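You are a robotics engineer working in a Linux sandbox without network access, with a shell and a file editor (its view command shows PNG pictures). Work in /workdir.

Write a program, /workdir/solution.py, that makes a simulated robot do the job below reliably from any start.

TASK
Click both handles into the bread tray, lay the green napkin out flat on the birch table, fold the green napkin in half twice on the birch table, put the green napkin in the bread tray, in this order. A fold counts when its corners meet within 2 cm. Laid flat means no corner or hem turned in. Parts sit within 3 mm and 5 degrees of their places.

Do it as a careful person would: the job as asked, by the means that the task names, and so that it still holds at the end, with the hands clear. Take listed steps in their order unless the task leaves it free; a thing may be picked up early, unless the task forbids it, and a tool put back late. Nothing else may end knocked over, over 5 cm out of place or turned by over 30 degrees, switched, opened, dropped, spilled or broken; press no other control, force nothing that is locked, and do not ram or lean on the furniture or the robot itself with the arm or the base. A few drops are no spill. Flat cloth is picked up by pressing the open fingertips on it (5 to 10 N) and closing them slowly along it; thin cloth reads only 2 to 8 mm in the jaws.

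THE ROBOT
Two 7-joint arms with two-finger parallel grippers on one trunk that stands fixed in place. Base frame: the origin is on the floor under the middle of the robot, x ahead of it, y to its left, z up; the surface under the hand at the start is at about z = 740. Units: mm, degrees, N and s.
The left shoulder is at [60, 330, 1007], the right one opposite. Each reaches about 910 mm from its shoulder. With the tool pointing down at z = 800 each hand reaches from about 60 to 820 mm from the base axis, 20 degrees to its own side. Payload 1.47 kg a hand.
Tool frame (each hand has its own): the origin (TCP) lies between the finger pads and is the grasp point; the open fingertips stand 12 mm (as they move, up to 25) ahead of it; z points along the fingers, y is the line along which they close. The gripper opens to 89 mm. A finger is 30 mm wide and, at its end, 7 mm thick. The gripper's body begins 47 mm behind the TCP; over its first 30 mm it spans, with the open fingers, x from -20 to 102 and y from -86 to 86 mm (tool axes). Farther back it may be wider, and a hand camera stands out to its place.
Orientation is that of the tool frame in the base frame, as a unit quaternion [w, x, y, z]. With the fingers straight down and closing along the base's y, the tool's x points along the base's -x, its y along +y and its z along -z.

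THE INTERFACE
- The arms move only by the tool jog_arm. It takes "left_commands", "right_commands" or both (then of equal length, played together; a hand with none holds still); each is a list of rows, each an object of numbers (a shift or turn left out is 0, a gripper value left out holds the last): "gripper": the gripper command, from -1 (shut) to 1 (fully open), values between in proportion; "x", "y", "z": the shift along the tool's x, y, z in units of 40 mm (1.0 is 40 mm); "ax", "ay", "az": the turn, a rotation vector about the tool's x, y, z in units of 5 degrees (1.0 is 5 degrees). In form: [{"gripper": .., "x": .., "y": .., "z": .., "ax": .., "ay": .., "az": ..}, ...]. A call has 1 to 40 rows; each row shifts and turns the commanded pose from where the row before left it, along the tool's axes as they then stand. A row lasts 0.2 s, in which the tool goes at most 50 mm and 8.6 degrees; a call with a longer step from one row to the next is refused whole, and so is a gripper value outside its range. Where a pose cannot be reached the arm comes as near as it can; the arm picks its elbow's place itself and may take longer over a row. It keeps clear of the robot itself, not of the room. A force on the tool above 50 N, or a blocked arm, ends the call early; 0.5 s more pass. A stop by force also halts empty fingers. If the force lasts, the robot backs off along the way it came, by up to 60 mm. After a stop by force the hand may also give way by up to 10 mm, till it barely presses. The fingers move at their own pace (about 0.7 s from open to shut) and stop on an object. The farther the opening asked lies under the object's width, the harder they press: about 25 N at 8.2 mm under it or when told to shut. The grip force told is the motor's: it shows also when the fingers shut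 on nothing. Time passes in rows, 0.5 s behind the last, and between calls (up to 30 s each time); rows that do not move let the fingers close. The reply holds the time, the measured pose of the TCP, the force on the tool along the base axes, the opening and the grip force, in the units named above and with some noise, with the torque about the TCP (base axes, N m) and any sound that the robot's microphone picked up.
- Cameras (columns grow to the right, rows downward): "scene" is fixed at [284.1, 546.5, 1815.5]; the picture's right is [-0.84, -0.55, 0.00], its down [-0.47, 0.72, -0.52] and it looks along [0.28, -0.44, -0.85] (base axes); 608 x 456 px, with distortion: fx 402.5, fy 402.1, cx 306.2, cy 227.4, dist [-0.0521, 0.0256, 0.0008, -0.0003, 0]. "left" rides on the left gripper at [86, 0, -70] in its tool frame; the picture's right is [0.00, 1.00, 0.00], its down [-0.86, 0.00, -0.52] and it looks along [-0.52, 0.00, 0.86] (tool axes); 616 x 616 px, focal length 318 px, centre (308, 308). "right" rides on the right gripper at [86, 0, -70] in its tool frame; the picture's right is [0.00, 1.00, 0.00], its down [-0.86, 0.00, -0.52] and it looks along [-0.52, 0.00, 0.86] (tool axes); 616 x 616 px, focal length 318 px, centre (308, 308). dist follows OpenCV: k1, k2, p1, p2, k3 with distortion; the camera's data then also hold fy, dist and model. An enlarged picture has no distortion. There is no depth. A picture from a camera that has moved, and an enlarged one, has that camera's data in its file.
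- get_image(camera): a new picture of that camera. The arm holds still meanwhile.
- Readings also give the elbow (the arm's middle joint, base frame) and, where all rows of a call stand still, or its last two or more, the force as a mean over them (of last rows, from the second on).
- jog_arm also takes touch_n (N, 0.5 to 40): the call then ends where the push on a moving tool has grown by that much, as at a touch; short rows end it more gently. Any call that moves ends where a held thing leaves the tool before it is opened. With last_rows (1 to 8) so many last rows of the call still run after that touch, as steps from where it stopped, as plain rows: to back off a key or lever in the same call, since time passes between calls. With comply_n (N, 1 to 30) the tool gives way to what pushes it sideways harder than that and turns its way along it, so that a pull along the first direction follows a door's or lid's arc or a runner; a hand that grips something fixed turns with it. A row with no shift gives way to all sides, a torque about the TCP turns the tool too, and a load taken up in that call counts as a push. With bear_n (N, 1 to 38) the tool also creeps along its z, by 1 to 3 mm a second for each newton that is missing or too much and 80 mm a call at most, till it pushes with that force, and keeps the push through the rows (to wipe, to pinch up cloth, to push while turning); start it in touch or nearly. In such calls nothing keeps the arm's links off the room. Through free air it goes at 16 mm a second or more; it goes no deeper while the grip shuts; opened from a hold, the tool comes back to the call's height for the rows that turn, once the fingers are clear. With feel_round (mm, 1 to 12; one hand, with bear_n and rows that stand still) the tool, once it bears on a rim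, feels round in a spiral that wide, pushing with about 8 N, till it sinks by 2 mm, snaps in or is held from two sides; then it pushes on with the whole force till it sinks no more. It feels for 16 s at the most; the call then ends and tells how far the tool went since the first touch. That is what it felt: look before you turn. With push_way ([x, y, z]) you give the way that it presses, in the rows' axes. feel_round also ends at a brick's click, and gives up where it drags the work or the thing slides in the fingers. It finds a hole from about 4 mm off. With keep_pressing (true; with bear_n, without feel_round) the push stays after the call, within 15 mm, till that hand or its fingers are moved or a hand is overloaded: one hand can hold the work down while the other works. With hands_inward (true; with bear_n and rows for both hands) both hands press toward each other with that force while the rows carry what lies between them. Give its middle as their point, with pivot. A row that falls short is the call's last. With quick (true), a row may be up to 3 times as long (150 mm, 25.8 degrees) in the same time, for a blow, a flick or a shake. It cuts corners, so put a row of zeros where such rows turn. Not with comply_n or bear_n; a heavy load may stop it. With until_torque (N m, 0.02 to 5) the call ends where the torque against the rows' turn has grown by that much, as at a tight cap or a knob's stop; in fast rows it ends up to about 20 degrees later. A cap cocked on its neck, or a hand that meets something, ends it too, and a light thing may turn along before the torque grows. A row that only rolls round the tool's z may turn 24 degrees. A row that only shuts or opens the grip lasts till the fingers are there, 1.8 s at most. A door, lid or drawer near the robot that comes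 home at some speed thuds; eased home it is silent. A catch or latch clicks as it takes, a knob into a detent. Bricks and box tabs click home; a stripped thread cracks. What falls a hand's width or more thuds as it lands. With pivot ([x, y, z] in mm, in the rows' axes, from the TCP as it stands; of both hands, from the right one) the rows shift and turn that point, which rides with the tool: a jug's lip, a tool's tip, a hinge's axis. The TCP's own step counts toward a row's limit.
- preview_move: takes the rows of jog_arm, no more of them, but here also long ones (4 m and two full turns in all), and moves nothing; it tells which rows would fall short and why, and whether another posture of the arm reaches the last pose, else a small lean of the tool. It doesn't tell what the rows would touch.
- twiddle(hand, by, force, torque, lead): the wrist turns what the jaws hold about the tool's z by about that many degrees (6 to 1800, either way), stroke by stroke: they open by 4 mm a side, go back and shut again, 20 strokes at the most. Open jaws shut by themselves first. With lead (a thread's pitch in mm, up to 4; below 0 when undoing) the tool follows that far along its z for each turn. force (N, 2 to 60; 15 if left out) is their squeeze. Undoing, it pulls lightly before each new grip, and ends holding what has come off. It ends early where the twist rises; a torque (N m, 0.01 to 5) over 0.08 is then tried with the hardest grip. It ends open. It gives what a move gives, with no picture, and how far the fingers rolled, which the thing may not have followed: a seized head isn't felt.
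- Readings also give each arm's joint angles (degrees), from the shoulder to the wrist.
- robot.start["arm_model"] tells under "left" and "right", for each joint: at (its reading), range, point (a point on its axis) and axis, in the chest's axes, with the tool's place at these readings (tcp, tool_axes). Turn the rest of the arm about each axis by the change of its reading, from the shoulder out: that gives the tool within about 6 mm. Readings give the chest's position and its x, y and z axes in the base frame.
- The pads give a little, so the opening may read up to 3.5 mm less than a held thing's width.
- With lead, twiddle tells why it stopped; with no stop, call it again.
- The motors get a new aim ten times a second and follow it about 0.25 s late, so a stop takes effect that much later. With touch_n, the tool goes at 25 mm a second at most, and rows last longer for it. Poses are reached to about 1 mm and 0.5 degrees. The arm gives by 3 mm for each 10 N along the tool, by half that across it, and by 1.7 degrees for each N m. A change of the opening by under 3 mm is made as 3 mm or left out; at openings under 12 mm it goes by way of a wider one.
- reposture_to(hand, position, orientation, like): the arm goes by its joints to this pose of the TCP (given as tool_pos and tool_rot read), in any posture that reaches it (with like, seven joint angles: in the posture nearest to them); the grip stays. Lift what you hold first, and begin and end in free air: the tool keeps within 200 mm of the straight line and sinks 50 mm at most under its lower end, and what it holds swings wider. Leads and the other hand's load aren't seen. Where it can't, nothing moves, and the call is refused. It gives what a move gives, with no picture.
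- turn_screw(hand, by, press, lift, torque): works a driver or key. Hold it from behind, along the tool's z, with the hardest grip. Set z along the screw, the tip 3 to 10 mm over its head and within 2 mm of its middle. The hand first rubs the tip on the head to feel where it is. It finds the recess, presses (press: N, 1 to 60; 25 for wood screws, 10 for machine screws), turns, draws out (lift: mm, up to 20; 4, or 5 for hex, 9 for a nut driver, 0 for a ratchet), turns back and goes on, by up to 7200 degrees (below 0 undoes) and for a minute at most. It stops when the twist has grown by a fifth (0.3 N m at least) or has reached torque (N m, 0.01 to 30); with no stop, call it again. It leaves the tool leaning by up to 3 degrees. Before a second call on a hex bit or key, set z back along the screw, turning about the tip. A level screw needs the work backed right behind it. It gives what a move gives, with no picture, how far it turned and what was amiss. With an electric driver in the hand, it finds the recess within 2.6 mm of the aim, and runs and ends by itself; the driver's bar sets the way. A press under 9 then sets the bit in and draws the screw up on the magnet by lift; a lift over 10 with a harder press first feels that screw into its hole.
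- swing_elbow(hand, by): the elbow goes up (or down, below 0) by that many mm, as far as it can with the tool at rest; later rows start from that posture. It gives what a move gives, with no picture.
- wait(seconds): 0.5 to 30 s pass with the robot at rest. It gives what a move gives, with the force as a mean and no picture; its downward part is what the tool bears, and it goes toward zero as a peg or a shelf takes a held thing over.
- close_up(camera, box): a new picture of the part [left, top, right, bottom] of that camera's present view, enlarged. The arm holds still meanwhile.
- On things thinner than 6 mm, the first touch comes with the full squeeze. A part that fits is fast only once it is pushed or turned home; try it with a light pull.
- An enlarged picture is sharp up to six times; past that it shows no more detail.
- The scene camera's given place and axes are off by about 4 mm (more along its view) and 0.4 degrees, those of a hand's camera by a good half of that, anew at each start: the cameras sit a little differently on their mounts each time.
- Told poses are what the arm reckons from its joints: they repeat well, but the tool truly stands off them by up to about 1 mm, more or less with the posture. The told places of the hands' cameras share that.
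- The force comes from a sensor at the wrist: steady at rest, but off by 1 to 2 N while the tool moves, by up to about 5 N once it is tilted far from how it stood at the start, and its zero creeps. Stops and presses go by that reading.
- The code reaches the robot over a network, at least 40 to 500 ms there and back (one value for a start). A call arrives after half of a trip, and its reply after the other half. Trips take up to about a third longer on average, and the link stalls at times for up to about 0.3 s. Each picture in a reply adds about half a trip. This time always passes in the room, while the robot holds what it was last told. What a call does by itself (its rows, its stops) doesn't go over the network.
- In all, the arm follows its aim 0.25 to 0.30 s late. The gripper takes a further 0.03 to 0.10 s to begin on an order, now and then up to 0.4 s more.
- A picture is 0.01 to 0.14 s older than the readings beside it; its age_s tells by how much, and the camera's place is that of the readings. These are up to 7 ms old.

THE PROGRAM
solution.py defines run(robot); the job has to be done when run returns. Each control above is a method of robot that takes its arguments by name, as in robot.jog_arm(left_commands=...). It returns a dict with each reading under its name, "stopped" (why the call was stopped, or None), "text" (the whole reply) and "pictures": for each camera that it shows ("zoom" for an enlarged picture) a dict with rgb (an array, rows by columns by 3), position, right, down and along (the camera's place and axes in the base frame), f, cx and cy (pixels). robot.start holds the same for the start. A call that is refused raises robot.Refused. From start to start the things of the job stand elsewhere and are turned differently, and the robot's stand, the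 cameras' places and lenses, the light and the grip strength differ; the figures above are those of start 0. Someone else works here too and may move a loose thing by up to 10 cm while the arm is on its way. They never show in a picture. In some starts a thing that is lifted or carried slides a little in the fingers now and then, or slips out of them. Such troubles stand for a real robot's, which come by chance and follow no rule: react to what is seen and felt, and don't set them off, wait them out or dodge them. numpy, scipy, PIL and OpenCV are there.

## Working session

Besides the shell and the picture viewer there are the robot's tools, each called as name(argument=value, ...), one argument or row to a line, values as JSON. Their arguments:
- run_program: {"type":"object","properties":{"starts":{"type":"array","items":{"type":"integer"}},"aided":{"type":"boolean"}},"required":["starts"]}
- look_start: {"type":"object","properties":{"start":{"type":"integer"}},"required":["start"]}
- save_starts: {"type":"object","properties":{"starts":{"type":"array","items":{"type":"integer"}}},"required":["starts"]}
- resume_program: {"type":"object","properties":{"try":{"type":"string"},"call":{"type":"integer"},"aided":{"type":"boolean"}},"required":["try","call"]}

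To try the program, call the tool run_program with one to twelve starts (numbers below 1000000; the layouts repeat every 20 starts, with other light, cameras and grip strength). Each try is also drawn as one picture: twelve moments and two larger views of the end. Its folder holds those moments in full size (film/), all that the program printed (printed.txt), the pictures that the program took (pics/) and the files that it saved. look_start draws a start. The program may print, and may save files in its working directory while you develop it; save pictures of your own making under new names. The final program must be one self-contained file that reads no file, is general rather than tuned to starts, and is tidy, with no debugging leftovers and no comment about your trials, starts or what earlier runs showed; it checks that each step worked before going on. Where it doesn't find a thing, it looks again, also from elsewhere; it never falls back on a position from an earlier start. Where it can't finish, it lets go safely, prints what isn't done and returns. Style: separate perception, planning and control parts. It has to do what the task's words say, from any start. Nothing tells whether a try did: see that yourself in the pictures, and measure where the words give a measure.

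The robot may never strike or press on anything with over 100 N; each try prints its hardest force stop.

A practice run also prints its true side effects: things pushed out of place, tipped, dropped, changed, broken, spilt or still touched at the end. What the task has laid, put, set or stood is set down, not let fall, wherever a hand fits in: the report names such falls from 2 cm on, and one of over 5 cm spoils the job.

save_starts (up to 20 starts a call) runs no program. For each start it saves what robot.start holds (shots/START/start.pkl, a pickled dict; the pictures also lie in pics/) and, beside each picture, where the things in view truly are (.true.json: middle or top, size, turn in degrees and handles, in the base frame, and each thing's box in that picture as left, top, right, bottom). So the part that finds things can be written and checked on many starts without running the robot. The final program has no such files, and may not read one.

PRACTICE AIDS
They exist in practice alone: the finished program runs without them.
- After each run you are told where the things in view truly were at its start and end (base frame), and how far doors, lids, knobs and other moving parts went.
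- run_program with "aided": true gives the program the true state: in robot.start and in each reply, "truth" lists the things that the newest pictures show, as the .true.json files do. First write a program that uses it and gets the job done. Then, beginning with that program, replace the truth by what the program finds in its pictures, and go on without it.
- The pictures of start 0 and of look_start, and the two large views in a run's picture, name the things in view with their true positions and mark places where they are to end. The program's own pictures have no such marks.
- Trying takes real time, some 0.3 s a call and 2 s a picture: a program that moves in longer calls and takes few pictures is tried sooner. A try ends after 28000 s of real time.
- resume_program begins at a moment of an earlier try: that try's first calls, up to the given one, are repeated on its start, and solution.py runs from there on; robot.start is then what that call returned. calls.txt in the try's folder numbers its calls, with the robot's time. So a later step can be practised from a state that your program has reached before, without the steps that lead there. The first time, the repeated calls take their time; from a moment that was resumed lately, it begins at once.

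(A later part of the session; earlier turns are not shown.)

```bash
cd /workdir && cat parts/31_ctl_cloth.py parts/50_napkin.py
```

```text
PRESS = 11.             # N on the fingertips in a pinch


class ClothHands:
    """Pinches cloth up from a surface and lets it go again."""

    def __init__(self, arms):
        self.arms = arms

    def holds(self, hands=HANDS):
        return all(.8 < self.arms.gap(hand) < 14 for hand in hands)

    def hover(self, pinches, height):
        routes = {}
        for hand, pinch in pinches.items():
            goal = pinch.pose(pinch.width, height)
            over = pose(goal, max(goal[2], min(self.arms.pose(hand)[2], 900)), goal[3], goal[4:])
            routes[hand] = [leaned_to_reach(hand, over), leaned_to_reach(hand, goal)]
        self.arms.move(routes, opening={hand: pinch.width for hand, pinch in pinches.items()}, rest=1)

    def _slide(self, pinches, openings, **options):
        """Work the jaws through these openings while the anchored fingertips stay in place."""
        rows = {hand: rows_along([pinch.pose(opening) for opening in openings[hand]], openings[hand][1:])
                for hand, pinch in pinches.items()}
        self.arms.jog({hand: [{}] * (6 if options else 0) + r + [{}] for hand, r in rows.items()}, **options)

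    def pinch(self, pinches):
        """Press the open fingertips down and close them; tells whether each hand has cloth."""
        arms = self.arms
        goals = {hand: pinch.pose(pinch.width, 5) for hand, pinch in pinches.items()}
        if any(distance(arms.place(hand), p[:3]) > 90 for hand, p in goals.items()):
            self.hover(pinches, 50)
        arms.move({hand: [p + [0, 0, 20, 0, 0, 0], p] for hand, p in goals.items()}, step=16, rest=1)
        if any(distance(arms.place(hand)[:2], p[:2]) > 6 for hand, p in goals.items()):
            return False
        self._slide(pinches, {hand: np.linspace(pinch.width, 9, 7) for hand, pinch in pinches.items()}, bear_n=PRESS)
        arms.move({hand: arms.shifted(hand, z=.27 * arms.force(hand)[2]) for hand in pinches}, rest=2)
        arms.grip(pinches, [0])
        self.tighten(pinches)
        return self.holds(pinches)

    def tighten(self, hands):
        """Shut anew the jaws that have stuck on a crosswise bit of cloth, or have gone slack."""
        arms = self.arms
        for _ in range(2):
            slack = [hand for hand in hands if arms.gap(hand) > 4.8 or arms.squeeze(hand) < 15]
            if slack:
                arms.jog({hand: [{"gripper": grip_value(arms.gap(hand) + 5)}, {"gripper": -1.}] for hand in slack})

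    def let_go(self, hands=HANDS, opening=36):
        self.arms.grip(hands, [opening / 3, opening])
        self.rise(hands)

    def rise(self, hands=HANDS, by=90):
        self.arms.move({hand: leaned_to_reach(hand, self.arms.shifted(hand, z=by)) for hand in hands})

    def iron(self, strokes):
        """Press the shut fingertips down, and slide one of them outward."""
        arms = self.arms
        if any(distance(arms.place(hand), stroke.pose(3)[:3]) > 130 for hand, stroke in strokes.items()):
            self.hover(strokes, 60)
        arms.move({hand: [stroke.pose(3, height) for height in (40, 24, 7)] for hand, stroke in strokes.items()},
                  step=14, opening=3)
        arms.jog({hand: [{}] * 7 for hand in strokes}, bear_n=5)
        self._slide(strokes, dict.fromkeys(strokes, [3., 9.]))
        self._slide(strokes, {hand: np.linspace(9, stroke.width, 10) for hand, stroke in strokes.items()}, bear_n=6)
        self.rise(strokes)

    def lay_flaps(self, way):
        """Let go of upright flaps on the table, and stroke them flat in this direction."""
        arms = self.arms
        feet = {hand: Pinch(arms.place(hand)[:2], way, 30., arms.pose(hand)[3]) for hand in HANDS}
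        self._slide(feet, dict.fromkeys(HANDS, [3., 12., 21., 30.]))
        arms.move({hand: foot.pose(30, 43) for hand, foot in feet.items()}, step=20)
        self.iron({hand: flap_stroke(foot.anchor, way, foot.yaw) for hand, foot in feet.items()})


ATTEMPTS = 4
NAPKIN_VIEWS = [(520., 270.), (460., 60.), (650., 380.), (380., 400.), (680., 60.), (480., -150.), (450., -400.)]


class NapkinJob:
    """Spreads the napkin out, folds it and lays it in the tray."""

    def __init__(self, arms, tray):
        self.arms, self.tray = arms, tray
        self.hands = ClothHands(arms)
        self.last_seen = np.array(NAPKIN_VIEWS[0])

    def view(self, hand, xy, away, others=None, level=TABLE):
        """The cloth as one hand's camera sees it from over a place, or None."""
        self.arms.move({hand: viewing_pose(hand, xy, away), **(others or {})}, opening={hand: FULL_OPENING})
        mask = cloth_mask(self.arms.picture(hand))
        if mask is None:
            return None
        picture = self.arms.close_up(hand, np.argwhere(mask)[:, ::-1])
        mask = cloth_mask(picture)
        return None if mask is None else Cloth(picture, mask, level + 1)

    def survey(self, away=540.):
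        """The whole napkin, wherever it lies."""
        for xy in [self.last_seen, *NAPKIN_VIEWS]:
            for _ in range(3):
                hand, other = HANDS if xy[1] > -170 else HANDS[::-1]
                cloth = self.view(hand, xy, away, {other: PARK[other]})
                if cloth is None or cloth.area < 4000:
                    break
                if distance(cloth.middle, xy) < 60:
                    self.last_seen = cloth.middle
                    return cloth
                xy = cloth.middle
        raise Trouble("the napkin is nowhere to be seen")

    def flatten(self):
        """Work the napkin till it lies flat and square in its place; gives its outline."""
        ironed, area, body = False, 0., 0.
        for count in range(20):
            cloth = self.survey()
            quad, pairs = Quad(cloth), pairs_of(cloth, self.tray)
            flawed = quad.flawed_corners()
            if is_in_place(quad, 7. if count < 12 else 11.) and not (flawed and ironed):
                if not flawed:
                    return quad
                self.iron_corners(quad, flawed)
                ironed = True
                continue
            if cloth.area < area + .015 * NAPKIN ** 2:      # the last hem was of no help
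                pairs = [pair for pair in pairs if pair.body != body or abs(pair.turn) > 45]
            if pairs and cloth.area > .55 * NAPKIN ** 2:
                area, body = cloth.area, -pairs[0].body if ironed and flawed else pairs[0].body
                self.relay(pairs[0], body)
            else:
                area = 0.
                self.shake_out(cloth)
            ironed = False
        raise Trouble("the napkin does not come to lie flat")

    def iron_corners(self, quad, flawed):
        for row in ({"right": 0, "left": 3}, {"right": 1, "left": 2}):
            strokes = {hand: corner_stroke(hand, quad, k) for hand, k in row.items() if k in flawed}
            if strokes:
                self.hands.iron(strokes)

    def relay(self, pair, body):
        """Lift the napkin by two neighbouring corners and lay it down anew."""
        if not self.hands.pinch(pair.pinches):
            self.hands.let_go()
            return
        self.hang(pair.turn, NAPKIN - 2 * INSET)
        self.lay(body)
        self.hands.lay_flaps(np.array([-body, 0.]))

    def spacing(self):
        return distance(self.arms.place("left")[:2], self.arms.place("right")[:2])

    def hang(self, turn, widest):
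        """Hold the napkin up between the hands, and pull it taut."""
        arms = self.arms
        yaws = {hand: nearest_turn(90, np.clip(arms.pose(hand)[3] + turn, 1, 359), 180) for hand in HANDS}
        clear = {hand: leaned_to_reach(hand, arms.shifted(hand, z=70)) for hand in HANDS}
        spacing = np.clip(self.spacing(), 180, widest) - 6
        arms.move(by_hand([clear, abreast(WORK, 1145, spacing, yaws)]), step=40, rest=1)
        if arms.move(abreast(WORK, 1145, widest, yaws), step=5, touch_n=2.):
            arms.move(abreast(WORK, 1145, self.spacing() - 6, yaws))

    def lay(self, body, drop=NAPKIN - FLAP):
        """Lay the hanging napkin down, beyond the hands (body 1) or before them (-1)."""
        arms, spacing = self.arms, self.spacing()
        yaws = {hand: nearest_turn(90, arms.pose(hand)[3], 180) for hand in HANDS}
        start, end, top = WORK[0] + body * 230, WORK[0] - body * (NAPKIN / 2 - FLAP), TABLE + FINGERTIP + drop + 24

        def at(*stops):
            return by_hand([abreast([x, WORK[1]], z, spacing, yaws) for x, z in stops])

        arms.move(at((start, top)), step=30, rest=3)
        arms.move(at((start - body * 35, top - 45), (end + body * 70, 800), (end, 771)), step=30)
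        self.last_seen = WORK

    def shake_out(self, cloth):
        """Get two neighbouring corners of the crumpled napkin into the hands, and spread it by them."""
        hands = self.hands
        corners = sorted(cloth.corners, key=lambda corner: -corner.clean - distance(corner.tip, cloth.middle) / 500)
        pinch = self.first_within_reach("left", [corner_pinch("left", corner) for corner in corners])
        if pinch is None or self.tray.depth(cloth.middle) > -40:
            self.fetch_back(cloth)
        elif not hands.pinch({"left": pinch}):
            hands.let_go(["left"])
        elif not self.trail() or not self.take_tip():
            self.set_down("left", np.array([430., 330.]))
        else:
            self.hang(0., 480.)
            self.lay(1., min(NAPKIN, NAPKIN ** 2 / (self.spacing() + 40)) - 10)
            hands.let_go(["left"])
            if hands.holds(["right"]) and self.take_neighbour():
                self.hang(0., NAPKIN)
                self.lay(-1.)
            hands.let_go()

    def first_within_reach(self, hand, pinches):
        return next((pinch for pinch in pinches if pinch.suits(hand, self.tray)), None)

    def fetch_back(self, cloth):
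        """Bring the napkin to the middle of the work place, from the tray or from afar."""
        hand, pinch = middle_pinch(cloth, self.tray)
        if not self.hands.pinch({hand: pinch}):
            self.hands.let_go([hand])
            return
        self.hands.rise([hand], 350)
        self.arms.move({hand: leaned_to_reach(hand, pose(WORK, 1110, pinch.yaw))}, step=36)
        self.set_down(hand, WORK + [0, 80])

    def set_down(self, hand, xy):
        yaw = self.arms.pose(hand)[3]
        self.arms.move({hand: [leaned_to_reach(hand, pose(xy, z, yaw)) for z in (920, 780)]})
        self.hands.let_go([hand])
        self.last_seen = xy

    def trail(self):
        """Let the napkin hang from the left hand, and draw its lowest corner out along the table."""
        arms = self.arms
        yaw = np.clip(arms.pose("left")[3], 90, 270)
        stops = ((60, 1250), (-125, 1250), (270, 1020), (370, 900), (400, 880))
        legs = [arms.shifted("left", z=80), *(pose([430, y], z, yaw) for y, z in stops)]
        legs = [leaned_to_reach("left", p) for p in legs]
        arms.move({"left": legs[:3]}, rest=3)
        arms.move({"left": legs[3:]}, step=30)
        return self.hands.holds(["left"])

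    def take_corner(self, hand, look, rate):
        """Pinch the corner that rates best, by its looks and its way from the other hand."""
        other = HANDS[hand == "left"]
        held = self.arms.place(other)[:2]
        for _ in range(3):
            cloth = self.view(hand, *look) if self.hands.holds([other]) else None
            rated = sorted((cloth.corners if cloth else []), key=lambda corner: -corner.clean - rate(corner.tip - held))
            pinch = self.first_within_reach(hand, [corner_pinch(hand, corner, held) for corner in rated
                                                   if rate(corner.tip - held) > -math.inf])
            if pinch is None:
                break
            if self.hands.pinch({hand: pinch}):
                return True
            self.hands.let_go([hand])
        self.arms.move({hand: PARK[hand]})
        return False

    def take_tip(self):
        """The right hand takes the corner that trails farthest behind the left one."""
        return self.take_corner("right", ([430, 110], 480),
                                lambda way: np.linalg.norm(way) / 60 if way[1] < -160 else -math.inf)

    def take_neighbour(self):
        """The left hand takes a corner that is one hem away from the right hand."""
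        return self.take_corner("left", (WORK + [20, 40], 520),
                                lambda way: way[0] / 150 if 240 < np.linalg.norm(way) < NAPKIN + 10 else -math.inf)

    def fold(self, quad, fold):
        """Make a fold; gives the new outline, or None if the napkin has to be spread out anew."""
        size = quad.sides[:2]
        for _ in range(4):
            carried = self.carry_edge(quad, fold)
            quad = Quad(self.survey(580. - 100 * fold.layers if carried else 540.))
            if carried:
                return quad if is_well_folded(quad, fold.size) else None
            if not quad.is_rectangle(size, 10.) or quad.bulge > BULGE:
                break
        return None

    def take_edge(self, quad, fold):
        """Pinch up one edge of the flat or folded napkin at its two corners; gives the pinches, or None."""
        hems = fold.hems(quad)

        def pinches_at(tips, margin):
            return {hand: edge_pinch(tip, *hems[hand], nearest_turn(heading(hems[hand][0]), easy_yaw(hand, tip)),
                                     fold.layers, margin) for hand, tip in tips.items()}

        tips = {hand: quad.corners[fold.starts[hand]] for hand in HANDS}
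        self.hands.hover(pinches_at(tips, 10.), 45)
        tips = {hand: corner_near(self.arms.picture(hand), tips[hand], *hems[hand]) for hand in HANDS}
        if any(tip is None for tip in tips.values()):
            self.hands.rise()
            return None
        pinches = pinches_at(tips, 7.)
        if self.hands.pinch(pinches):
            return pinches
        self.hands.lay_flaps(-hems["left"][1])
        return None

    def carry_edge(self, quad, fold):
        """Carry one edge over to the opposite one; tells whether it got there."""
        arms = self.arms
        pinches = self.take_edge(quad, fold)
        if pinches is None:
            return False
        starts = {hand: arms.pose(hand) for hand in HANDS}
        targets = {hand: quad.corners[fold.ends[hand]] for hand in HANDS}
        flap = pinches["left"].width - 7.
        goals, hem, way = fold_goals(fold, starts, targets, -pinches["left"].out, flap)

        def carry_to(*shares):
            arms.move({hand: [fold_pose(starts[hand], goals[hand], share) for share in shares] for hand in HANDS},
                      step=28, rest=1)

        carry_to(.1, .2)
        if not self.hands.holds() or any(cloth_left(arms.picture(hand), pinch.anchor, pinch.out, direction(pinch.yaw))
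                                         for hand, pinch in pinches.items()):
            carry_to(.1, 0.)
            self.hands.lay_flaps(-way)
            return False
        carry_to(.47, .53, .86)
        for hand, side in zip(HANDS, (1, -1)):
            seen = corner_near(arms.picture(hand), targets[hand], side * hem, -way)
            targets[hand] = targets[hand] if seen is None else seen
        goals, hem, way = fold_goals(fold, starts, targets, way, flap)
        arms.move(goals, step=12, rest=1)
        self.hands.lay_flaps(way)
        self.last_seen = (quad.middle + (targets["left"] + targets["right"]) / 2) / 2
        return True

    def put_away(self, quad):
        """Hang the folded napkin up by its closed corner and lay it in the tray; tells whether it lies well."""
        arms, hand = self.arms, "right"
        arms.move({"left": PARK["left"]})
        for _ in range(3):
            inward = unit(sum(quad.hems(0)))
            self.hands.hover({hand: tip_pinch(quad.corners[0], inward, 135.)}, 50)
            tip = corner_near(arms.picture(hand), quad.corners[0], *quad.hems(0))
            pinch = None if tip is None else tip_pinch(tip, inward, 135., 4)
            if pinch and self.hands.pinch({hand: pinch}):
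                break
            self.hands.let_go([hand])
            quad = Quad(self.survey(380.))
            arms.move({"left": PARK["left"]})
            if not is_well_folded(quad, FOLDS[1].size):
                return False
        else:
            return False
        arms.move({hand: lifting_poses(pinch)}, step=25, rest=2)
        if not self.hands.holds([hand]):
            return False
        over, *laying = laying_poses(self.tray, pinch.yaw)
        arms.move({hand: over}, step=32, rest=3)
        arms.move({hand: laying}, step=20, rest=1)
        self.hands.let_go([hand], 30)
        self.last_seen = self.tray.middle
        cloth = self.view(hand, self.tray.middle, 380., level=TRAY_FLOOR + 2)
        return cloth is not None and lies_in_tray(Quad(cloth), self.tray)


def do_job(arms, open_steps):
    """Work through the steps, striking each off the list while it holds."""
    handles = HandleJob(arms)
    handles.run()
    napkin, napkin_steps = NapkinJob(arms, handles.tray), open_steps[1:]
    for _ in range(ATTEMPTS):
        open_steps[:] = napkin_steps
        quad = napkin.flatten()
        open_steps.pop(0)
        for fold in FOLDS:
            quad = quad and napkin.fold(quad, fold)
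        if quad:
            open_steps.pop(0)
            napkin.tray = handles.tray_now()
            if napkin.put_away(quad):
                open_steps.pop(0)
                return
    raise Trouble("the napkin does not stay folded corner on corner")


def stand_clear(arms):
    """Set down whatever is still held, and take the hands away."""
    holding = [hand for hand in HANDS if .8 < arms.gap(hand) < 14]
    if holding:
        arms.move({hand: pose(arms.pose(hand), TABLE + 32, arms.pose(hand)[3]) for hand in holding}, step=5, touch_n=3)
        arms.grip(holding, [30])
    arms.move({hand: [pose(arms.pose(hand), max(arms.pose(hand)[2], 900), arms.pose(hand)[3], arms.pose(hand)[4:]),
                      PARK[hand]] for hand in HANDS})


def run(robot):
    arms = Arms(robot)
    open_steps = ["click both handles into the tray", "lay the napkin out flat", "fold the napkin in half twice",
                  "put the napkin in the tray"]
    try:
        do_job(arms, open_steps)
    except (Trouble, robot.Refused) as trouble:
        print(f"Not done: {', '.join(open_steps)} ({trouble}).")
    stand_clear(arms)
```

```bash
cd /workdir && cat parts/12_see_cloth.py parts/20_plan.py parts/30_ctl.py parts/39_job.py
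```

```text
class Quad:
    """The four straight sides that fit the cloth's outline best.

    Its corners run anticlockwise: near right, far right, far left, near left."""

    def __init__(self, cloth):
        box = cv2.boxPoints(cv2.minAreaRect(cloth.outline.astype(np.float32))).astype(float)
        box = np.array(sorted(box, key=lambda corner: heading(corner - box.mean(0))))
        if heading(box[0] - box.mean(0)) > -90:
            box = np.roll(box, 1, 0)
        lines, self.waves = [], []
        for a, b in zip(box, np.roll(box, -1, 0)):
            along = unit(b - a)
            local = (cloth.outline - a) @ np.c_[along, left_of(along)] / distance(a, b)
            beside = (abs(local[:, 0] - .5) < .36) & ((cloth.outline - box.mean(0)) @ left_of(along) < 0)
            points = cloth.outline[beside] if beside.sum() > 10 else np.array([a, b])
            fit = cv2.fitLine(points.astype(np.float32), cv2.DIST_HUBER, 0, .01, .01).ravel().astype(float)
            lines.append((fit[2:], fit[:2]))
            self.waves.append(float(np.abs((points - fit[2:]) @ left_of(fit[:2])).max()))
        self.corners = np.array([crossing(*lines[k - 1], *lines[k]) for k in range(4)])
        self.sides = np.linalg.norm(np.roll(self.corners, -1, 0) - self.corners, axis=1)
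        self.gaps = np.array([-cloth.depth(corner) for corner in self.corners])
        self.middle = self.corners.mean(0)
        self.creases = np.array([cloth.crease_near(self.corners[k], *self.hems(k), 55. + 2 * np.clip(gap, 0, 60))
                                 for k, gap in enumerate(self.gaps)])
        u, v = (share[..., None] for share in np.meshgrid(*[np.linspace(.14, .86, 130)] * 2))
        a, b, c, d = self.corners
        inside = (1 - v) * (a + u * (b - a)) + v * (d + u * (c - d))
        self.bulge = float(np.percentile(cloth.picture.sample(cloth.creases, inside, cloth.level), 99))

    def hems(self, k):
        """Directions from a corner to the next one and to the one before."""
        return unit(self.corners[(k + 1) % 4] - self.corners[k]), unit(self.corners[k - 1] - self.corners[k])

    def flawed_corners(self):
        return [k for k in range(4) if self.gaps[k] > 5 or self.creases[k] > .03]

    def is_rectangle(self, size, slack):
        """Whether the outline is that of a rectangle of this depth and width."""
        return np.abs(self.sides - np.tile(size, 2)).max() < slack and max(self.waves) < slack + 4


def edge_offset(picture, mask, tip, along, inward, stretch, reach=22.):
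    """How far inward of its expected line the cloth's edge runs beside a corner, or None."""
    across = np.arange(-reach, reach + 6, .5)
    xy = tip + np.arange(*stretch, 2.)[:, None, None] * along + across[:, None] * inward
    inside = picture.sample(mask, xy, TABLE + 2) > .5
    usable = inside.any(1) & ~inside[:, 0]
    return float(np.median(across[inside.argmax(1)][usable])) if usable.mean() > .6 else None


def corner_near(picture, tip, along, inward):
    """The square corner of the cloth near an expected one, or None; along and inward are its hems."""
    mask = cloth_mask(picture)
    for _ in range(2):
        if mask is None:
            return None
        offsets = [edge_offset(picture, mask, tip, along, inward, (8, 38)),
                   edge_offset(picture, mask, tip, inward, along, (14, 44))]
        if None in offsets:
            return None
        tip = tip + offsets[0] * inward + offsets[1] * along
    return tip


def cloth_left(picture, place, out, along):
    """Whether cloth still lies on the table where an edge was taken up."""
    mask = cloth_mask(picture)
    a, b = np.meshgrid(np.arange(-8., 56., 2.), np.arange(-5., 29., 2.))
    xy = place + a[..., None] * along + b[..., None] * out
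    return mask is not None and picture.sample(mask, xy, TABLE + 2).mean() > .1


def finger_offset(picture, tcp, axes):
    """How far to the tool's side the picture shows the fingers, against where they are."""
    offsets = np.arange(-70., 70.1, .25)
    shifts = []
    for ahead in (4., 7., 10.):
        uv = picture.pixels(tcp + np.c_[np.full_like(offsets, 15.), offsets, np.full_like(offsets, ahead)] @ axes.T)
        light = np.log(ndimage.map_coordinates(picture.brightness, uv[:, ::-1].T, order=1))
        steps = np.gradient(ndimage.gaussian_filter1d(light, 1.))
        mirrored = np.correlate(steps, -steps[::-1], "same")
        shifts.append(offsets[np.argmax(mirrored * (abs(offsets) < 12))] / 2)
    return float(np.median(shifts))


# ---------------------------------------------------------------- planning

REACH = 628.            # farthest that the wrist may be from the shoulder


def wrist_distance(hand, p):
    along = tool_axes(p)[:, 2]
    offset = p[:3] - 247. * along - SHOULDER[hand]
    height = offset @ along
    return math.hypot(height, np.linalg.norm(offset - height * along) - 76.)


def outward(hand, xy):
    return unit(np.asarray(xy[:2], float) - SHOULDER[hand][:2])


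def easy_yaw(hand, xy):
    """The yaw in the middle of the wrist's range."""
    return 180. + heading(outward(hand, xy))


def leaned_to_reach(hand, p):
    """The pose with its fingers tilted outward, just enough for the arm to get there."""
    p = p.copy()
    for _ in range(50):
        if wrist_distance(hand, p) <= REACH + 10:
            break
        p[4:6] += outward(hand, p)
    return p


def rows_needed(a, b, step, turn):
    swing = math.degrees(Rotation.from_matrix(tool_axes(a).T @ tool_axes(b)).magnitude())
    return max(1, math.ceil(distance(a[:3], b[:3]) / step), math.ceil(max(distance(a[3:], b[3:]), swing) / turn))


def paths_in_step(routes, step, turn):
    """Each hand's poses row by row along its route, all of them passing their stops together."""
    paths = {hand: route[:1] for hand, route in routes.items()}
    for k in range(max(map(len, routes.values())) - 1):
        legs = {hand: (r[min(k, len(r) - 1)], r[min(k + 1, len(r) - 1)]) for hand, r in routes.items()}
        count = max(rows_needed(a, b, step, turn) for a, b in legs.values())
        for hand, (a, b) in legs.items():
            paths[hand] += [a + (b - a) * (i + 1) / count for i in range(count)]
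    return paths


def remaining(paths, poses, step, turn):
    """What is left of the paths for hands that were stopped at these poses."""
    misses = sum(np.linalg.norm(np.array(path) - poses[hand], axis=1) for hand, path in paths.items())
    following = min(np.argmin(misses) + 1, len(misses) - 1)
    return paths_in_step({hand: [poses[hand], *path[following:]] for hand, path in paths.items()}, step, turn)


def viewing_pose(hand, xy, away, yaw=None, tilt=0.):
    """A pose from which the hand camera sees xy above its fingers, as steeply as it can."""
    yaw = easy_yaw(hand, xy) if yaw is None else yaw
    side = -direction(yaw)
    while True:
        p = pose(xy, TABLE, yaw, side * (15. + tilt))
        ray = lean_matrix(side * tilt) @ [0., 0., -1.]
        p[:3] -= away * ray + tool_axes(p) @ CAMERA_IN_TOOL
        if wrist_distance(hand, p) < REACH - 8 or tilt > 45:
            return p
        tilt += 3.


def bar_grip(handle, near_yaw, depth=2.):
    """The pose that grips the middle of a handle's bar from its back."""
    options = [pose_of(handle.bar + depth * handle.axes[:, 2], handle.axes * [side, side, 1], near_yaw)
               for side in (1, -1)]
    return min(options, key=lambda p: abs(p[3] - near_yaw))


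def backed_off(p, by):
    """The pose drawn back along its fingers."""
    return np.r_[p[:3] - by * tool_axes(p)[:, 2], p[3:]]


def seating_pose(tcp, axes, handle, middle, across, near_yaw):
    """The tool's pose at which the held handle stands on its collars over a pair of holes."""
    goal = seated_handle(middle, middle[2], heading(across))
    if goal.axes[:, 0] @ handle.axes[:, 0] < 0:
        goal.axes = goal.axes * [-1, -1, 1]
    turn = goal.axes @ handle.axes.T
    return pose_of(goal.bar + turn @ (tcp - handle.bar), turn @ axes, near_yaw)


def lying_grips(handle):
    """Places on a lying handle for the fingertips, each with the line along which they close."""
    legs = [(handle.points([side * PEG_SPACING / 2, 0, 24]), handle.axes[:2, 0]) for side in (1, -1)]
    return [(handle.bar, handle.axes[:2, 2])] + legs


# ----------------------------------------------------------------- control

def grip_value(opening):
    return float(np.clip(2 * opening / FULL_OPENING - 1, -1, 1))


def rows_along(path, openings=()):
    """The rows that lead from the first pose through the others, the first of them with these openings."""
    rows = []
    for last, p in zip(path[:-1], path[1:]):
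        axes = tool_axes(last)
        shift = axes.T @ (p[:3] - last[:3]) / 40
        turn = Rotation.from_matrix(axes.T @ tool_axes(p)).as_rotvec(degrees=True) / 5
        rows.append(dict(zip(("x", "y", "z", "ax", "ay", "az"), map(float, np.r_[shift, turn]))))
    for row, opening in zip(rows, openings):
        if opening is not None:
            row["gripper"] = grip_value(opening)
    return rows


class Arms:
    """Moves the hands to poses in the base frame and takes their pictures."""

    def __init__(self, robot):
        self.robot = robot
        self.reading = robot.start
        self.clicks = 0
        self.camera_offsets = {hand: [] for hand in HANDS}

    def call(self, name, **arguments):
        reply = getattr(self.robot, name)(**arguments)
        if "time" in reply:
            self.reading = reply
        self.clicks += len(re.findall(r"heard:.*(?:snap|click)", reply["text"]))
        return reply

    def axes(self, hand):
        w, x, y, z = self.reading[hand + "_tool_rot"]
        return Rotation.from_quat([x, y, z, w]).as_matrix()

    def pose(self, hand):
        wrist = self.reading[hand + "_joint angles"][6] * (1 if hand == "left" else -1)
        return pose_of(self.place(hand), self.axes(hand), easy_yaw(hand, self.place(hand)) + wrist)

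    def place(self, hand):
        return np.array(self.reading[hand + "_tool_pos"], float)

    def gap(self, hand):
        return self.reading[hand + "_finger_gap"]

    def squeeze(self, hand):
        return self.reading[hand + "_gripper_force"]

    def force(self, hand):
        return np.array(self.reading.get(hand + "_mean force", self.reading[hand + "_ft_force"]))

    def jog(self, rows, **options):
        """Play the hands' rows; returns why they were stopped, or None."""
        for first in range(0, max(map(len, rows.values())), 40):
            commands = {hand + "_commands": r[first:first + 40] for hand, r in rows.items()}
            stopped = self.call("jog_arm", **commands, **options)["stopped"]
            if stopped:
                return stopped
        return None

    def move(self, goals, step=48., turn=8., opening=None, rest=0, **options):
        """Take each hand through its list of poses, in step, and stay there for some rows."""
        paths = paths_in_step({hand: [self.pose(hand), *np.atleast_2d(g)] for hand, g in goals.items()}, step, turn)
        openings = opening if isinstance(opening, dict) else dict.fromkeys(goals, opening)
        for _ in range(3):
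            stopped = self.jog({hand: rows_along(path + path[-1:] * rest, [openings.get(hand)])
                                for hand, path in paths.items()}, **options)
            if not stopped or "left the tool" not in stopped or min(map(self.gap, goals)) < .8:
                break
            paths = remaining(paths, {hand: self.pose(hand) for hand in goals}, step, turn)
        return stopped

    def shifted(self, hand, x=0., y=0., z=0.):
        return self.pose(hand) + [x, y, z, 0, 0, 0]

    def grip(self, hands, openings, **options):
        rows = [{"gripper": grip_value(opening)} for opening in openings]
        return self.jog(dict.fromkeys(hands, rows), **options)

    def wait(self, seconds):
        self.call("wait", seconds=seconds)

    def _trued(self, hand, picture):
        """The picture with its camera's place set right by where the fingers show."""
        picture.position -= np.median(self.camera_offsets[hand]) * self.axes(hand)[:, 1]
        return picture

    def picture(self, hand):
        picture = Picture(self.call("get_image", camera=hand)["pictures"][hand])
        self.camera_offsets[hand].append(finger_offset(picture, self.place(hand), self.axes(hand)))
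        return self._trued(hand, picture)

    def close_up(self, hand, pixels, margin=12):
        """An enlarged picture of the square around these pixels."""
        low, high = np.min(pixels, 0), np.max(pixels, 0)
        size = int(np.clip((high - low).max() + 2 * margin, 100, 616))
        left, top = np.clip((low + high - size) / 2, 0, 616 - size).astype(int).tolist()
        reply = self.call("close_up", camera=hand, box=[left, top, left + size, top + size])
        return self._trued(hand, Picture(reply["pictures"]["zoom"]))


# ----------------------------------------------------------------- the job

PARK = {"right": pose([380, -330], 1020, 190), "left": pose([380, 380], 1020, 170)}
```

```bash
cd /workdir && cat parts/10_see.py; cat dev/e27.py; cat dev/mk.sh dev/shim.py dev/shim2.py dev/shim3.py dev/x1.py
```

```text
# -------------------------------------------------------------- perception

class Picture:
    """A hand camera's picture with its geometry and colour measures."""

    def __init__(self, data):
        self.rgb = np.asarray(data["rgb"])
        self.position = np.array(data["position"], float)
        self.axes = np.array([data["right"], data["down"], data["along"]], float)
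        self.focal = data["f"]
        self.centre = np.array([data["cx"], data["cy"]]) - .5
        soft = cv2.GaussianBlur(self.rgb.astype(np.float32), (0, 0), 1.) + 4.
        self.brightness = soft.mean(2)
        self.green = np.log(soft[..., 1] / soft[..., 0])
        self.yellow = np.log(soft[..., 1] / soft[..., 2])
        self.wood = (self.yellow > .22) & (self.green < -.07) & (self.green > -.4)
        lit = self.wood & (self.brightness > 90)
        self.wood_green = float(np.median(self.green[lit])) if lit.sum() > 2000 else -.21

    def pixels(self, points):
        local = (np.asarray(points, float) - self.position) @ self.axes.T
        return self.centre + self.focal * local[..., :2] / np.maximum(local[..., 2:], 1e-3)

    def rays(self, pixels):
        flat = (np.asarray(pixels, float) - self.centre) / self.focal
        return np.concatenate([flat, np.ones_like(flat[..., :1])], -1) @ self.axes

    def on_level(self, pixels, z):
        rays = self.rays(pixels)
        scale = (z - self.position[2]) / np.minimum(rays[..., 2:], -1e-3)
        return self.position[:2] + scale * rays[..., :2]

    def sample(self, image, xy, z):
        """The image's values at the places xy on the level z (0 outside it)."""
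        xy = np.asarray(xy, float)
        uv = self.pixels(np.concatenate([xy, np.full_like(xy[..., :1], z)], -1))
        return ndimage.map_coordinates(image.astype(np.float32), [uv[..., 1], uv[..., 0]], order=1)


def cloth_mask(picture):
    """Pixels of the largest green patch, or None."""
    excess = picture.green - picture.wood_green
    sure = (excess > .29) & (picture.yellow > .1) & (picture.brightness > 25)
    sure = ndimage.binary_opening(sure, iterations=2)
    if sure.sum() < 150:
        return None
    likely = (excess > .14) & (excess + picture.yellow > .31) & (picture.brightness > 18)
    likely &= ndimage.distance_transform_edt(~sure) < picture.focal / 18
    likely = ndimage.binary_opening(ndimage.binary_closing(np.pad(likely, 3, "edge"), iterations=2))[3:-3, 3:-3]
    labels, count = ndimage.label(likely)
    if not count:
        return None
    sizes = ndimage.sum(sure, labels, range(1, count + 1))
    return ndimage.binary_fill_holes(labels == 1 + np.argmax(sizes))


@dataclass
class Corner:
    """A point of the cloth's outline that juts out."""
    index: int              # place along the outline
    tip: np.ndarray
    ahead: np.ndarray       # directions of the two edges that leave the tip
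    back: np.ndarray
    run_ahead: float        # how far these edges stay straight
    run_back: float
    angle: float
    blunt: float            # how far the outline stays short of the tip
    crease: float           # strength of the folds seen near the tip
    clean: float            # 0 to 1: how like a bare, single corner it looks

    @property
    def inward(self):
        return unit(self.ahead + self.back)


class Cloth:
    """The napkin's outline on the table, one point a millimetre, anticlockwise."""

    def __init__(self, picture, mask, level=TABLE + 1):
        self.picture, self.mask, self.level = picture, mask, level
        contours, _ = cv2.findContours(mask.astype(np.uint8), cv2.RETR_EXTERNAL, cv2.CHAIN_APPROX_NONE)
        pixels = max(contours, key=len)[:, 0].astype(float)
        points = picture.on_level(ndimage.gaussian_filter1d(pixels, 1.2, axis=0, mode="wrap"), level)
        if cv2.contourArea(points.astype(np.float32), oriented=True) < 0:
            points = points[::-1]
        closed = np.vstack([points, points[:1]])
        run = np.r_[0, np.cumsum(np.linalg.norm(np.diff(closed, axis=0), axis=1))]
        steps = np.arange(0, run[-1], 1.)
        self.outline = np.column_stack([np.interp(steps, run, closed[:, k]) for k in (0, 1)])
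        moments = cv2.moments(self.outline.astype(np.float32))
        self.area = moments["m00"]
        self.middle = np.array([moments["m10"], moments["m01"]]) / max(self.area, 1.)
        self.creases = self._crease_image()
        self.corners = self._find_corners()

    def span(self, first, last):
        step = 1 if last >= first else -1
        return self.outline[np.arange(first, last + step, step) % len(self.outline)]

    def depth(self, xy):
        """How far the place lies inside the outline (below 0: outside)."""
        return cv2.pointPolygonTest(self.outline.astype(np.float32), (float(xy[0]), float(xy[1])), True)

    def crease_near(self, tip, ahead, back, reach):
        """The strength of the folds seen within reach of a corner."""
        a, b = np.meshgrid(np.arange(reach), np.arange(reach))
        patch = (tip + a[..., None] * ahead + b[..., None] * back)[np.hypot(a, b) < reach]
        return float(np.percentile(self.picture.sample(self.creases, patch, self.level), 98))

    def _crease_image(self):
        """Change of log brightness per mm inside the cloth."""
        pixel = distance(self.picture.position, np.r_[self.middle, self.level]) / self.picture.focal
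        inner = ndimage.binary_erosion(self.mask, iterations=int(3 + 3.5 / pixel))
        slope = ndimage.gaussian_gradient_magnitude(np.log(self.picture.brightness), .8 / pixel)
        return slope / pixel * inner

    def _straight_run(self, index, step):
        for length in range(30, int(NAPKIN) + 20, 10):
            if fit_line(self.span(index + 4 * step, index + length * step))[2] > 2.5 + length / 80:
                return length - 10.
        return NAPKIN

    def _find_corners(self):
        ahead = np.roll(self.outline, -14, 0) - self.outline
        back = np.roll(self.outline, 14, 0) - self.outline
        inner = np.degrees(np.arctan2(ahead[:, 0] * back[:, 1] - ahead[:, 1] * back[:, 0],
                                      (ahead * back).sum(1))) % 360
        inner = ndimage.gaussian_filter1d(inner, 1., mode="wrap")
        peaks = (inner == ndimage.minimum_filter1d(inner, 25, mode="wrap")) & (inner < 150)
        return [self._describe(int(i)) for i in np.flatnonzero(peaks)]

    def _describe(self, index):
        p, ahead, miss_ahead = fit_line(self.span(index + 4, index + 26))
        q, back, miss_back = fit_line(self.span(index - 4, index - 26))
        tip = crossing(p, ahead, q, back)
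        blunt = float(np.linalg.norm(self.span(index - 8, index + 8) - tip, axis=1).min())
        if blunt > 4:
            tip = self.outline[index]
        angle = angle_between(ahead, back)
        crease = self.crease_near(tip, ahead, back, 45.)
        flaws = np.array([(angle - 90) / 16, max(blunt - 1.3, 0) / 1.5,
                          max(max(miss_ahead, miss_back) - .8, 0) / 1.5, min(max(crease - .02, 0) / .04, 1.4)])
        return Corner(index, tip, ahead, back, self._straight_run(index, 1), self._straight_run(index, -1),
                      angle, blunt, crease, float(1 / (1 + flaws @ flaws)))


ROLL = 34.
STOPS = ((140, 985), (140, 888), (70, 878), (0, 842), (-45, 802), (-72, 776))
def look(arms, point, tag, size=340):
    scene(arms, np.array(point, float), size, tag); print("!", tag, _spread(), (np.array(_true()[1:]) - _true()[0]).tolist())
def tip_pose(hand, xy, z, yaw, lean):
    p = leaned_to_reach(hand, backed_off(pose(xy, z, yaw, lean), FINGERTIP))
    return backed_off(pose(xy, z, yaw, p[4:]), FINGERTIP)
def curtain(middle, z, along, spacing):
    return {hand: tip_pose(hand, middle + side * spacing / 2 * along, z, nearest_turn(heading(along), yaw, 180), -side * ROLL * along)
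            for hand, side, yaw in zip(HANDS, (1, -1), (90, 270))}
def run(robot):
    arms = Arms(robot); hj = HandleJob(arms); hj.overview([450, -410]); tray = hj.tray
    job = NapkinJob(arms, tray); H = job.hands
    job.last_seen = np.array([540., 165.])
    quad = Quad(job.survey(380.)); print("! start", _spread(), (np.array(_true()[1:]) - _true()[0]).tolist())
    along = unit(quad.corners[3] - quad.corners[0]); far = -left_of(along)
    P = {}
    for hand, k, yaw, side in (("left", 3, 45., 1), ("right", 0, 315., -1)):
        inward = unit(sum(quad.hems(k)))
        H.hover({hand: tip_pinch(quad.corners[k], inward, yaw)}, 50)
        tip = corner_near(arms.picture(hand), quad.corners[k], *quad.hems(k))
        P[hand] = pinch = tip_pinch(tip, inward, yaw, 4)
        print("! pinch", H.pinch({hand: pinch}), arms.gap(hand))

        if hand == "left":
            arms.move({hand: tip_pose(hand, pinch.anchor, TABLE + 16, pinch.yaw, -side * ROLL * along)}, step=15, turn=6)
    mid = (P["left"].anchor + P["right"].anchor) / 2; sp = distance(P["left"].anchor, P["right"].anchor) - 4
    arms.move(by_hand([curtain(mid + a * far, z, along, sp) for a, z in ((5, 790), (40, 860), (60, 985))]), step=20, turn=6, rest=2)
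    look(arms, np.r_[mid + 60 * far, 900], "hang")
    far = -left_of(tray.along)
    legs = [curtain(tray.middle + a * far, z, tray.along, sp) for a, z in STOPS]
    print("! reach", [round(wrist_distance("left", l["left"])) for l in legs], legs[1]["left"].round())
    arms.move(legs[0], step=30, rest=3); look(arms, np.r_[tray.middle + 100 * far, 880], "over")
    arms.move(by_hand(legs[1:3]), step=16, rest=1); look(arms, np.r_[tray.middle + 80 * far, 830], "comb")
    arms.move(by_hand(legs[3:]), step=16, rest=1); look(arms, np.r_[tray.middle, 780], "down")
    arms.grip(HANDS, [10, 26])
    arms.move({h: [backed_off(arms.pose(h), 40), backed_off(arms.pose(h), 60) + [0, 0, 120, 0, 0, 0]] for h in HANDS}, step=25)
    cloth = job.view("right", tray.middle, 380., {"left": PARK["left"]}, level=TRAY_FLOOR + 2); print("! laid", _spread(), (np.array(_true()[1:]) - _true()[0]).tolist())
    c = np.array(_true()).mean(0); snap(arms, "right", 110, "laid", c)
#!/bin/bash
# mk.sh FILES... : parts + files + shims (+ $EXTRA)
cd /workdir; cat parts/[0-5]*.py "$@" dev/shim.py dev/shim2.py dev/shim3.py $EXTRA > solution.py; python3 -c "import ast;ast.parse(open('solution.py').read());import solution"; date


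# ---- development shim
import sys, time, pickle, traceback
class _Dbg:
    n = 0
    truth = None
    arms = None
def _truth(name):
    return [t for t in (_Dbg.truth or []) if t["name"] == name]
_call = Arms.call
def _logged(self, name, **a):
    _Dbg.arms = self
    _Dbg.calls = getattr(_Dbg, "calls", 0) + 1
    r = _call(self, name, **a)
    if r.get("truth") is not None: _Dbg.truth = r["truth"]
    if name not in ("get_image", "close_up", "preview_move"):
        extra = [l for l in r["text"].split("\n") if not l.startswith(("left_", "right_", "chest", "time", "left joints", "right joints"))]
        hs = [h for h in HANDS if h + "_commands" in a or a.get("hand") == h] or HANDS
        print("    #%d t=%.1f %s %s" % (_Dbg.calls, r["time"], name, {k: v for k, v in a.items() if "commands" not in k} or ""),
              *["| %s %s F%s M%s g%.1f/%.0f" % (h[0], np.round(self.pose(h), 1).tolist(), np.round(self.force(h), 1).tolist(), r[h + "_moment"], self.gap(h), r[h + "_gripper_force"]) for h in hs], *extra)
    return r
Arms.call = _logged
def draw_cloth(c, name, truth=None, marks=()):
    S = .8; half = 250
    g = np.arange(-half, half, S); m = c.middle
    X, Y = np.meshgrid(m[0] - g, m[1] - g, indexing="ij")
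    uv = c.picture.pixels(np.dstack([X, Y, np.full_like(X, c.level)])).astype(np.float32)
    im = cv2.remap((255 * (c.picture.rgb / 255.) ** .7).astype(np.uint8), uv[..., 0], uv[..., 1], cv2.INTER_CUBIC)
    px = lambda q: (int((m[1] - q[1] + half) / S), int((m[0] - q[0] + half) / S))
    for k in c.corners:
        cv2.circle(im, px(k.tip), 3, (0, 0, 255), -1)
        cv2.putText(im, "%.2f" % k.clean, px(k.tip - 22 * k.inward + [-4, 20]), 0, .55, (0, 0, 200), 2)
    if truth:
        for k, q in enumerate(truth["own_corners"]):
            u = px(c.picture.on_level(c.picture.pixels(q), c.level))
            cv2.circle(im, u, 9, (255, 0, 0), 2)
        cv2.putText(im, "open %.2f" % truth["lies_open"], (5, im.shape[0] - 10), 0, .7, (255, 0, 0), 2)
    cv2.putText(im, "%.2f (%d,%d)" % (c.area / NAPKIN ** 2, *m), (250, im.shape[0] - 10), 0, .7, (0, 0, 255), 2)
    for q in marks: cv2.drawMarker(im, px(q), (255, 255, 0), 0, 14, 2)
    cv2.imwrite(name, im[..., ::-1])
_pinit = Picture.__init__
def _pkeep(self, data):
    _pinit(self, data); self.data = data
Picture.__init__ = _pkeep
def note_cloth(c, tag=""):
    _Dbg.n += 1
    t = (_truth("green napkin") or [None])[0]
    name = "c%02d" % _Dbg.n
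    pickle.dump((c.picture.data, t, c.level), open(name + ".pkl", "wb"))
    draw_cloth(c, name + ".png", t)
    print(name, tag, "area %.2f" % (c.area / NAPKIN ** 2), "true", t and np.array(t["own_corners"]).astype(int).tolist(), t and t["lies_open"])
_run = run
def run(robot):
    out = sys.stdout
    sys.stdout = open("log.txt", "w", buffering=1)
    _Dbg.truth = robot.start.get("truth")
    t0 = time.time()
    try:
        _run(robot)
    except Exception:
        print(traceback.format_exc()); print(traceback.format_exc().strip().split("\n")[-1][-60:], file=out)
    finally:
        sys.stdout.close(); sys.stdout = out
        print("real %d s;" % (time.time() - t0), *[l for l in open("log.txt").read().split("\n") if l.startswith("!")])
def scene(arms, point, size=400, tag=""):
    if not hasattr(_Dbg, "scene"):
        _Dbg.scene = Picture(arms.call("get_image", camera="scene")["pictures"]["scene"])
    P = _Dbg.scene; u = P.pixels(point); s = int(P.focal * size / distance(P.position, point))
    l, t = int(np.clip(u[0] - s / 2, 0, 608 - s)), int(np.clip(u[1] - s / 2, 0, 456 - s))
    im = arms.call("close_up", camera="scene", box=[l, t, l + s, t + s])["pictures"]["zoom"]["rgb"]
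    _snaps[0] += 1
    cv2.imwrite("s%02d_sc_%s.png" % (_snaps[0], tag), (255 * (np.asarray(im) / 255.) ** .7).astype(np.uint8)[::-1, ::-1, ::-1])
    print("> scene", tag, _true())
def side(arms, point, size=330, tag=""):
    """the left camera, from wherever it is"""
    R = arms.axes("left"); pos = arms.place("left") + R @ CAMERA_IN_TOOL
    snap(arms, "left", size, tag, point); print("> side", tag, _true())
def scene(arms, point, size=400, tag=""):
    if not hasattr(_Dbg, "scene"):
        _Dbg.scene = Picture(arms.call("get_image", camera="scene")["pictures"]["scene"])
    P = _Dbg.scene; u = P.pixels(point); s = int(P.focal * size / distance(P.position, point))
    l, t = int(np.clip(u[0] - s / 2, 0, 608 - s)), int(np.clip(u[1] - s / 2, 0, 456 - s))
    im = arms.call("close_up", camera="scene", box=[l, t, l + s, t + s])["pictures"]["zoom"]["rgb"]
    _snaps[0] += 1
    cv2.imwrite("s%02d_sc_%s.png" % (_snaps[0], tag), (255 * (np.asarray(im) / 255.) ** .7).astype(np.uint8)[::-1, ::-1, ::-1])
    print("> scene", tag, _true())
def side(arms, point, size=330, tag=""):
    """the left camera, from wherever it is"""
    R = arms.axes("left"); pos = arms.place("left") + R @ CAMERA_IN_TOOL
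    snap(arms, "left", size, tag, point); print("> side", tag, _true())
_snaps = [0]
def snap(arms, hand, size=110, tag="", point=None):
    R = arms.axes(hand); pos = arms.place(hand) + R @ CAMERA_IN_TOOL
    point = arms.place(hand) + 20 * R[:, 2] if point is None else point
    loc = np.array([R[:, 1], R @ [-.856, 0, -.517], R @ [-.517, 0, .856]]) @ (point - pos)
    u = 308 + 318 * loc[:2] / loc[2]; s = int(np.clip(318 * size / loc[2], 40, 616))
    l, t = np.clip(u - s / 2, 0, 616 - s).astype(int).tolist()
    im = arms.call("close_up", camera=hand, box=[l, t, l + s, t + s])["pictures"]["zoom"]["rgb"]
    _snaps[0] += 1
    im = (255 * (np.asarray(im) / 255.) ** .7).astype(np.uint8)
    cv2.imwrite("s%02d_%s_%s.png" % (_snaps[0], hand[0], tag), im[::-1, ::-1, ::-1])
def _wrap(cls, name, before=None, after=None):
    f = getattr(cls, name)
    def g(self, *a, **k):
        if before: before(self, *a, **k)
        r = f(self, *a, **k)
        if after: after(self, r, *a, **k)
        return r
    setattr(cls, name, g)
def _true():
    t = (_truth("green napkin") or [None])[0]
    return t and np.array(t["own_corners"]).astype(int).tolist()
def _spread():
    c = _true()
    return c and round(max(distance(a, np.array(b)) for a in c for b in c))
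def _viewed(job, c, *a, **k):
    if c is None: return
    note_cloth(c, a[0])
    q = Quad(c); print("q  t=%d" % job.arms.reading["time"], q.corners.round().astype(int).tolist(), "sides", q.sides.round(), "gaps", q.gaps.round(), "waves", np.round(q.waves), "cr", (q.creases * 1000).round(), "bulge", round(q.bulge * 1000))
    _Dbg.quad = q
_wrap(NapkinJob, "view", after=_viewed)
for _n in ("relay", "hang", "lay", "shake_out", "iron_corners", "fetch_back", "put_away"):
    _wrap(NapkinJob, _n, before=lambda self, *a, _n=_n, **k: print("> " + _n, *[round(x, 1) for x in a if isinstance(x, (int, float))], *[x for x in a if isinstance(x, list)], *["pair %.2f %d %d" % (x.score, x.turn, x.body) for x in a if isinstance(x, Pair)]))
def _corner_shots(job, hand, ks, tag):
    for k in ks:
        snap(job.arms, hand, 90, tag + str(k), np.r_[_Dbg.quad.corners[k], 748])
def _folded(job, r, quad, fold):
    print("! fold", fold.layers, r is not None, "t=%d" % job.arms.reading["time"], _spread() if fold.layers == 2 else "")
    if r is not None and CORNERS: _corner_shots(job, "left", (2, 3) if fold.layers == 1 else (2,), "f%d_" % fold.layers)
def _put(job, r, quad):
    print("! put", r, "t=%d" % job.arms.reading["time"], _spread())
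    if CORNERS: _corner_shots(job, "right", (2,), "put")
CORNERS = True
_wrap(NapkinJob, "flatten", after=lambda self, r: print("! flat t=%d" % self.arms.reading["time"]))
_wrap(NapkinJob, "fold", after=_folded)
_wrap(NapkinJob, "put_away", after=_put)
_wrap(ClothHands, "pinch", after=lambda self, r, P, *a: print("> pinched", r, {h[0]: (p.anchor.round().tolist(), round(heading(p.out)), self.arms.gap(h)) for h, p in P.items()}))
_corner_near = corner_near
def corner_near(picture, tip, *a):
    r = _corner_near(picture, tip, *a); print("> corner", tip.round(1), "->", None if r is None else r.round(1), "true", _true()); return r
_cloth_left = cloth_left
def cloth_left(*a):
    r = _cloth_left(*a); print("> left behind", r, _true()); return r
np.set_printoptions(precision=1, suppress=True, linewidth=200)
def _h(h): return None if h is None else "bar %s tilt %.1f miss %.2f" % (h.bar.round(1), h.tilt, h.miss)
_held = held_handle
def held_handle(picture, tcp, axes):
    h = _held(picture, tcp, axes); print("> held", (axes.T @ (h.bar - tcp)).round(1), "tip", (axes.T @ (h.points([0, 0, 59]) - tcp)).round(1), "miss %.2f" % h.miss); return h
_fs = find_socket
def find_socket(*a):
    r = _fs(*a); print("> socket", r and r[0].round(1)); return r
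for _n in ("fetch_standing", "fetch_loose", "insert", "is_fast", "hand_over", "lay_down"):
    _wrap(HandleJob, _n, after=lambda self, r, *a, _n=_n, **k: print("> did", _n, r, "t=%d" % self.arms.reading["time"]))
ATTEMPTS = 1
```

```bash
cd /workdir && ls; ls runs 2>/dev/null | tail -5; sed -n 1,75p parts/40_handles.py; cat dev/mock2.py | head -70
```

```text
dev
parts
pics
runs
shots
solution.py
start0
tmp
045_start12
046_start12
047_start12
048_start0
048_start3
TRAY_VIEWS = [(480., -410.), (430., -520.), (430., -280.), (520., -680.), (560., -120.), (680., -410.)]
NUDGES = [(0, 0), (0, 0), (-1.2, 0), (1.2, 0), (0, 1.2), (0, -1.2), (-2.4, 0), (2.4, 0)]


class HandleJob:
    """Takes each handle from the block, or from where it fell, and clicks it into the tray."""

    hand = "right"

    def __init__(self, arms):
        self.arms = arms
        self.tray = None
        self.open_ends = [-1, 1]

    def run(self):
        for _ in range(12):
            if self.fetch() and self.insert(self.open_ends[0]):
                self.open_ends.pop(0)
            if not self.open_ends:
                return
        raise Trouble("a handle does not click in")

    def overview(self, xy, opening=None):
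        self.arms.move({self.hand: viewing_pose(self.hand, xy, 460., 180.)}, opening=opening)
        picture = self.arms.picture(self.hand)
        self.tray = find_tray(picture, xy) or self.tray
        return picture

    def tray_now(self):
        """The tray as its holes showed it, unless it has been moved since."""
        known = self.tray
        for xy in [known.middle + [70, 0], *TRAY_VIEWS]:
            self.overview(xy, FULL_OPENING)
            if self.tray is not known:
                break
        if distance(self.tray.middle, known.middle) < 22 and angle_between(self.tray.along, known.along) < 4:
            self.tray = known
        return self.tray

    def holds(self, hand):
        return 3. < self.arms.gap(hand) < 14.

    def is_fitted(self, picture, patch):
        middle = patch_place(picture, patch, RIM + 30)
        return any(distance(middle, self.tray.socket(end)) < 30 for end in (-1, 1) if end not in self.open_ends)

    def fetch(self):
        """Get a handle into the fingers, pegs down."""
        for xy in TRAY_VIEWS:
            picture = self.overview(xy, FULL_OPENING)
            patches = [p for p in brass_patches(picture) if self.tray and not self.is_fitted(picture, p)]
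            standing = [seated_in(picture, patch, BLOCK_TOP) for patch in patches]
            for patch, handle in zip(patches, standing):
                if handle is None and patch.sum() > 250:
                    return self.fetch_loose(patch_place(picture, patch, TABLE + 15))
            if any(standing):
                return self.fetch_standing(min(filter(None, standing), key=lambda handle: handle.bar[1]))
        raise Trouble("the tray or a handle is nowhere to be seen")

    def fetch_standing(self, handle):
        """Have a close look at a handle in the block, and draw it out."""
        arms, hand = self.arms, self.hand
        grip = bar_grip(handle, easy_yaw(hand, handle.bar) - 60)
        aside = 45 * left_of(direction(grip[3])) - 15 * direction(grip[3])
        arms.move({hand: grip + [*aside, 75, 0, 0, 0]}, opening=30)
        handle = fit_handle([view_near(arms.picture(hand), handle, 10.)], handle, (20, 20, 3), (2, 2, 10),
                            scales=(2., .5))
        upright = seated_handle(handle.bar, BLOCK_TOP, heading(handle.axes[:, 0]))
        return handle.miss < .8 and self.draw_out(bar_grip(upright, grip[3]))

    def take_bar(self, grip):
        """Shut the fingers on the bar of an upright handle."""
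        arms, hand = self.arms, self.hand
        arms.move({hand: backed_off(grip, 40)}, opening=30)
        if arms.move({hand: grip}, step=10, rest=1, touch_n=8):
import sys; sys.path.insert(0,'/workdir/dev'); from mock import *
import inspect
tri=[[290,-150],[540,80],[290,300]]; sq=[[285,-95],[637,-95],[637,257],[285,257]]; h1=[[285,80],[637,80],[637,257],[285,257]]; h2=[[460,80],[637,80],[637,257],[460,257]]
intray=[[290,-570],[467,-570],[467,-393],[290,-393]]
state=dict(shape=heap)
class M(Mock):
    def get_image(s,camera):
        st=[f.function for f in inspect.stack()]
        sh=wedge if 'take_tip' in st else tri if 'take_neighbour' in st else state['shape']
        s.shapes=[sh]; return Mock.get_image(s,camera)
def after(cls,name,*shapes):
    f=getattr(cls,name); it=iter(shapes)
    def g(*a,**k):
        r=f(*a,**k); state['shape']=next(it); return r
    setattr(cls,name,g)
N=S.NapkinJob
after(N,'shake_out',flat,flat,flat); after(N,'relay',sq,sq); after(N,'carry_edge',h1,h2,h1,h2); after(S,'laying_poses',intray,intray)
S.finger_offset=lambda *a: 0.
S.cloth_left=lambda *a: False
verdicts=iter([False,True]); f=S.lies_in_tray; S.lies_in_tray=lambda *a: (print('in tray',f(*a)),next(verdicts))[1]
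S.find_tray=lambda *a: S.Tray(np.array([379.,-484]),np.array([0,1.]))
def hrun(self): self.overview([450,-410])
S.HandleJob.run=hrun
os.makedirs('/workdir/tmp/mock',exist_ok=True); os.chdir('/workdir/tmp/mock'); S.run(M([heap],1))
```

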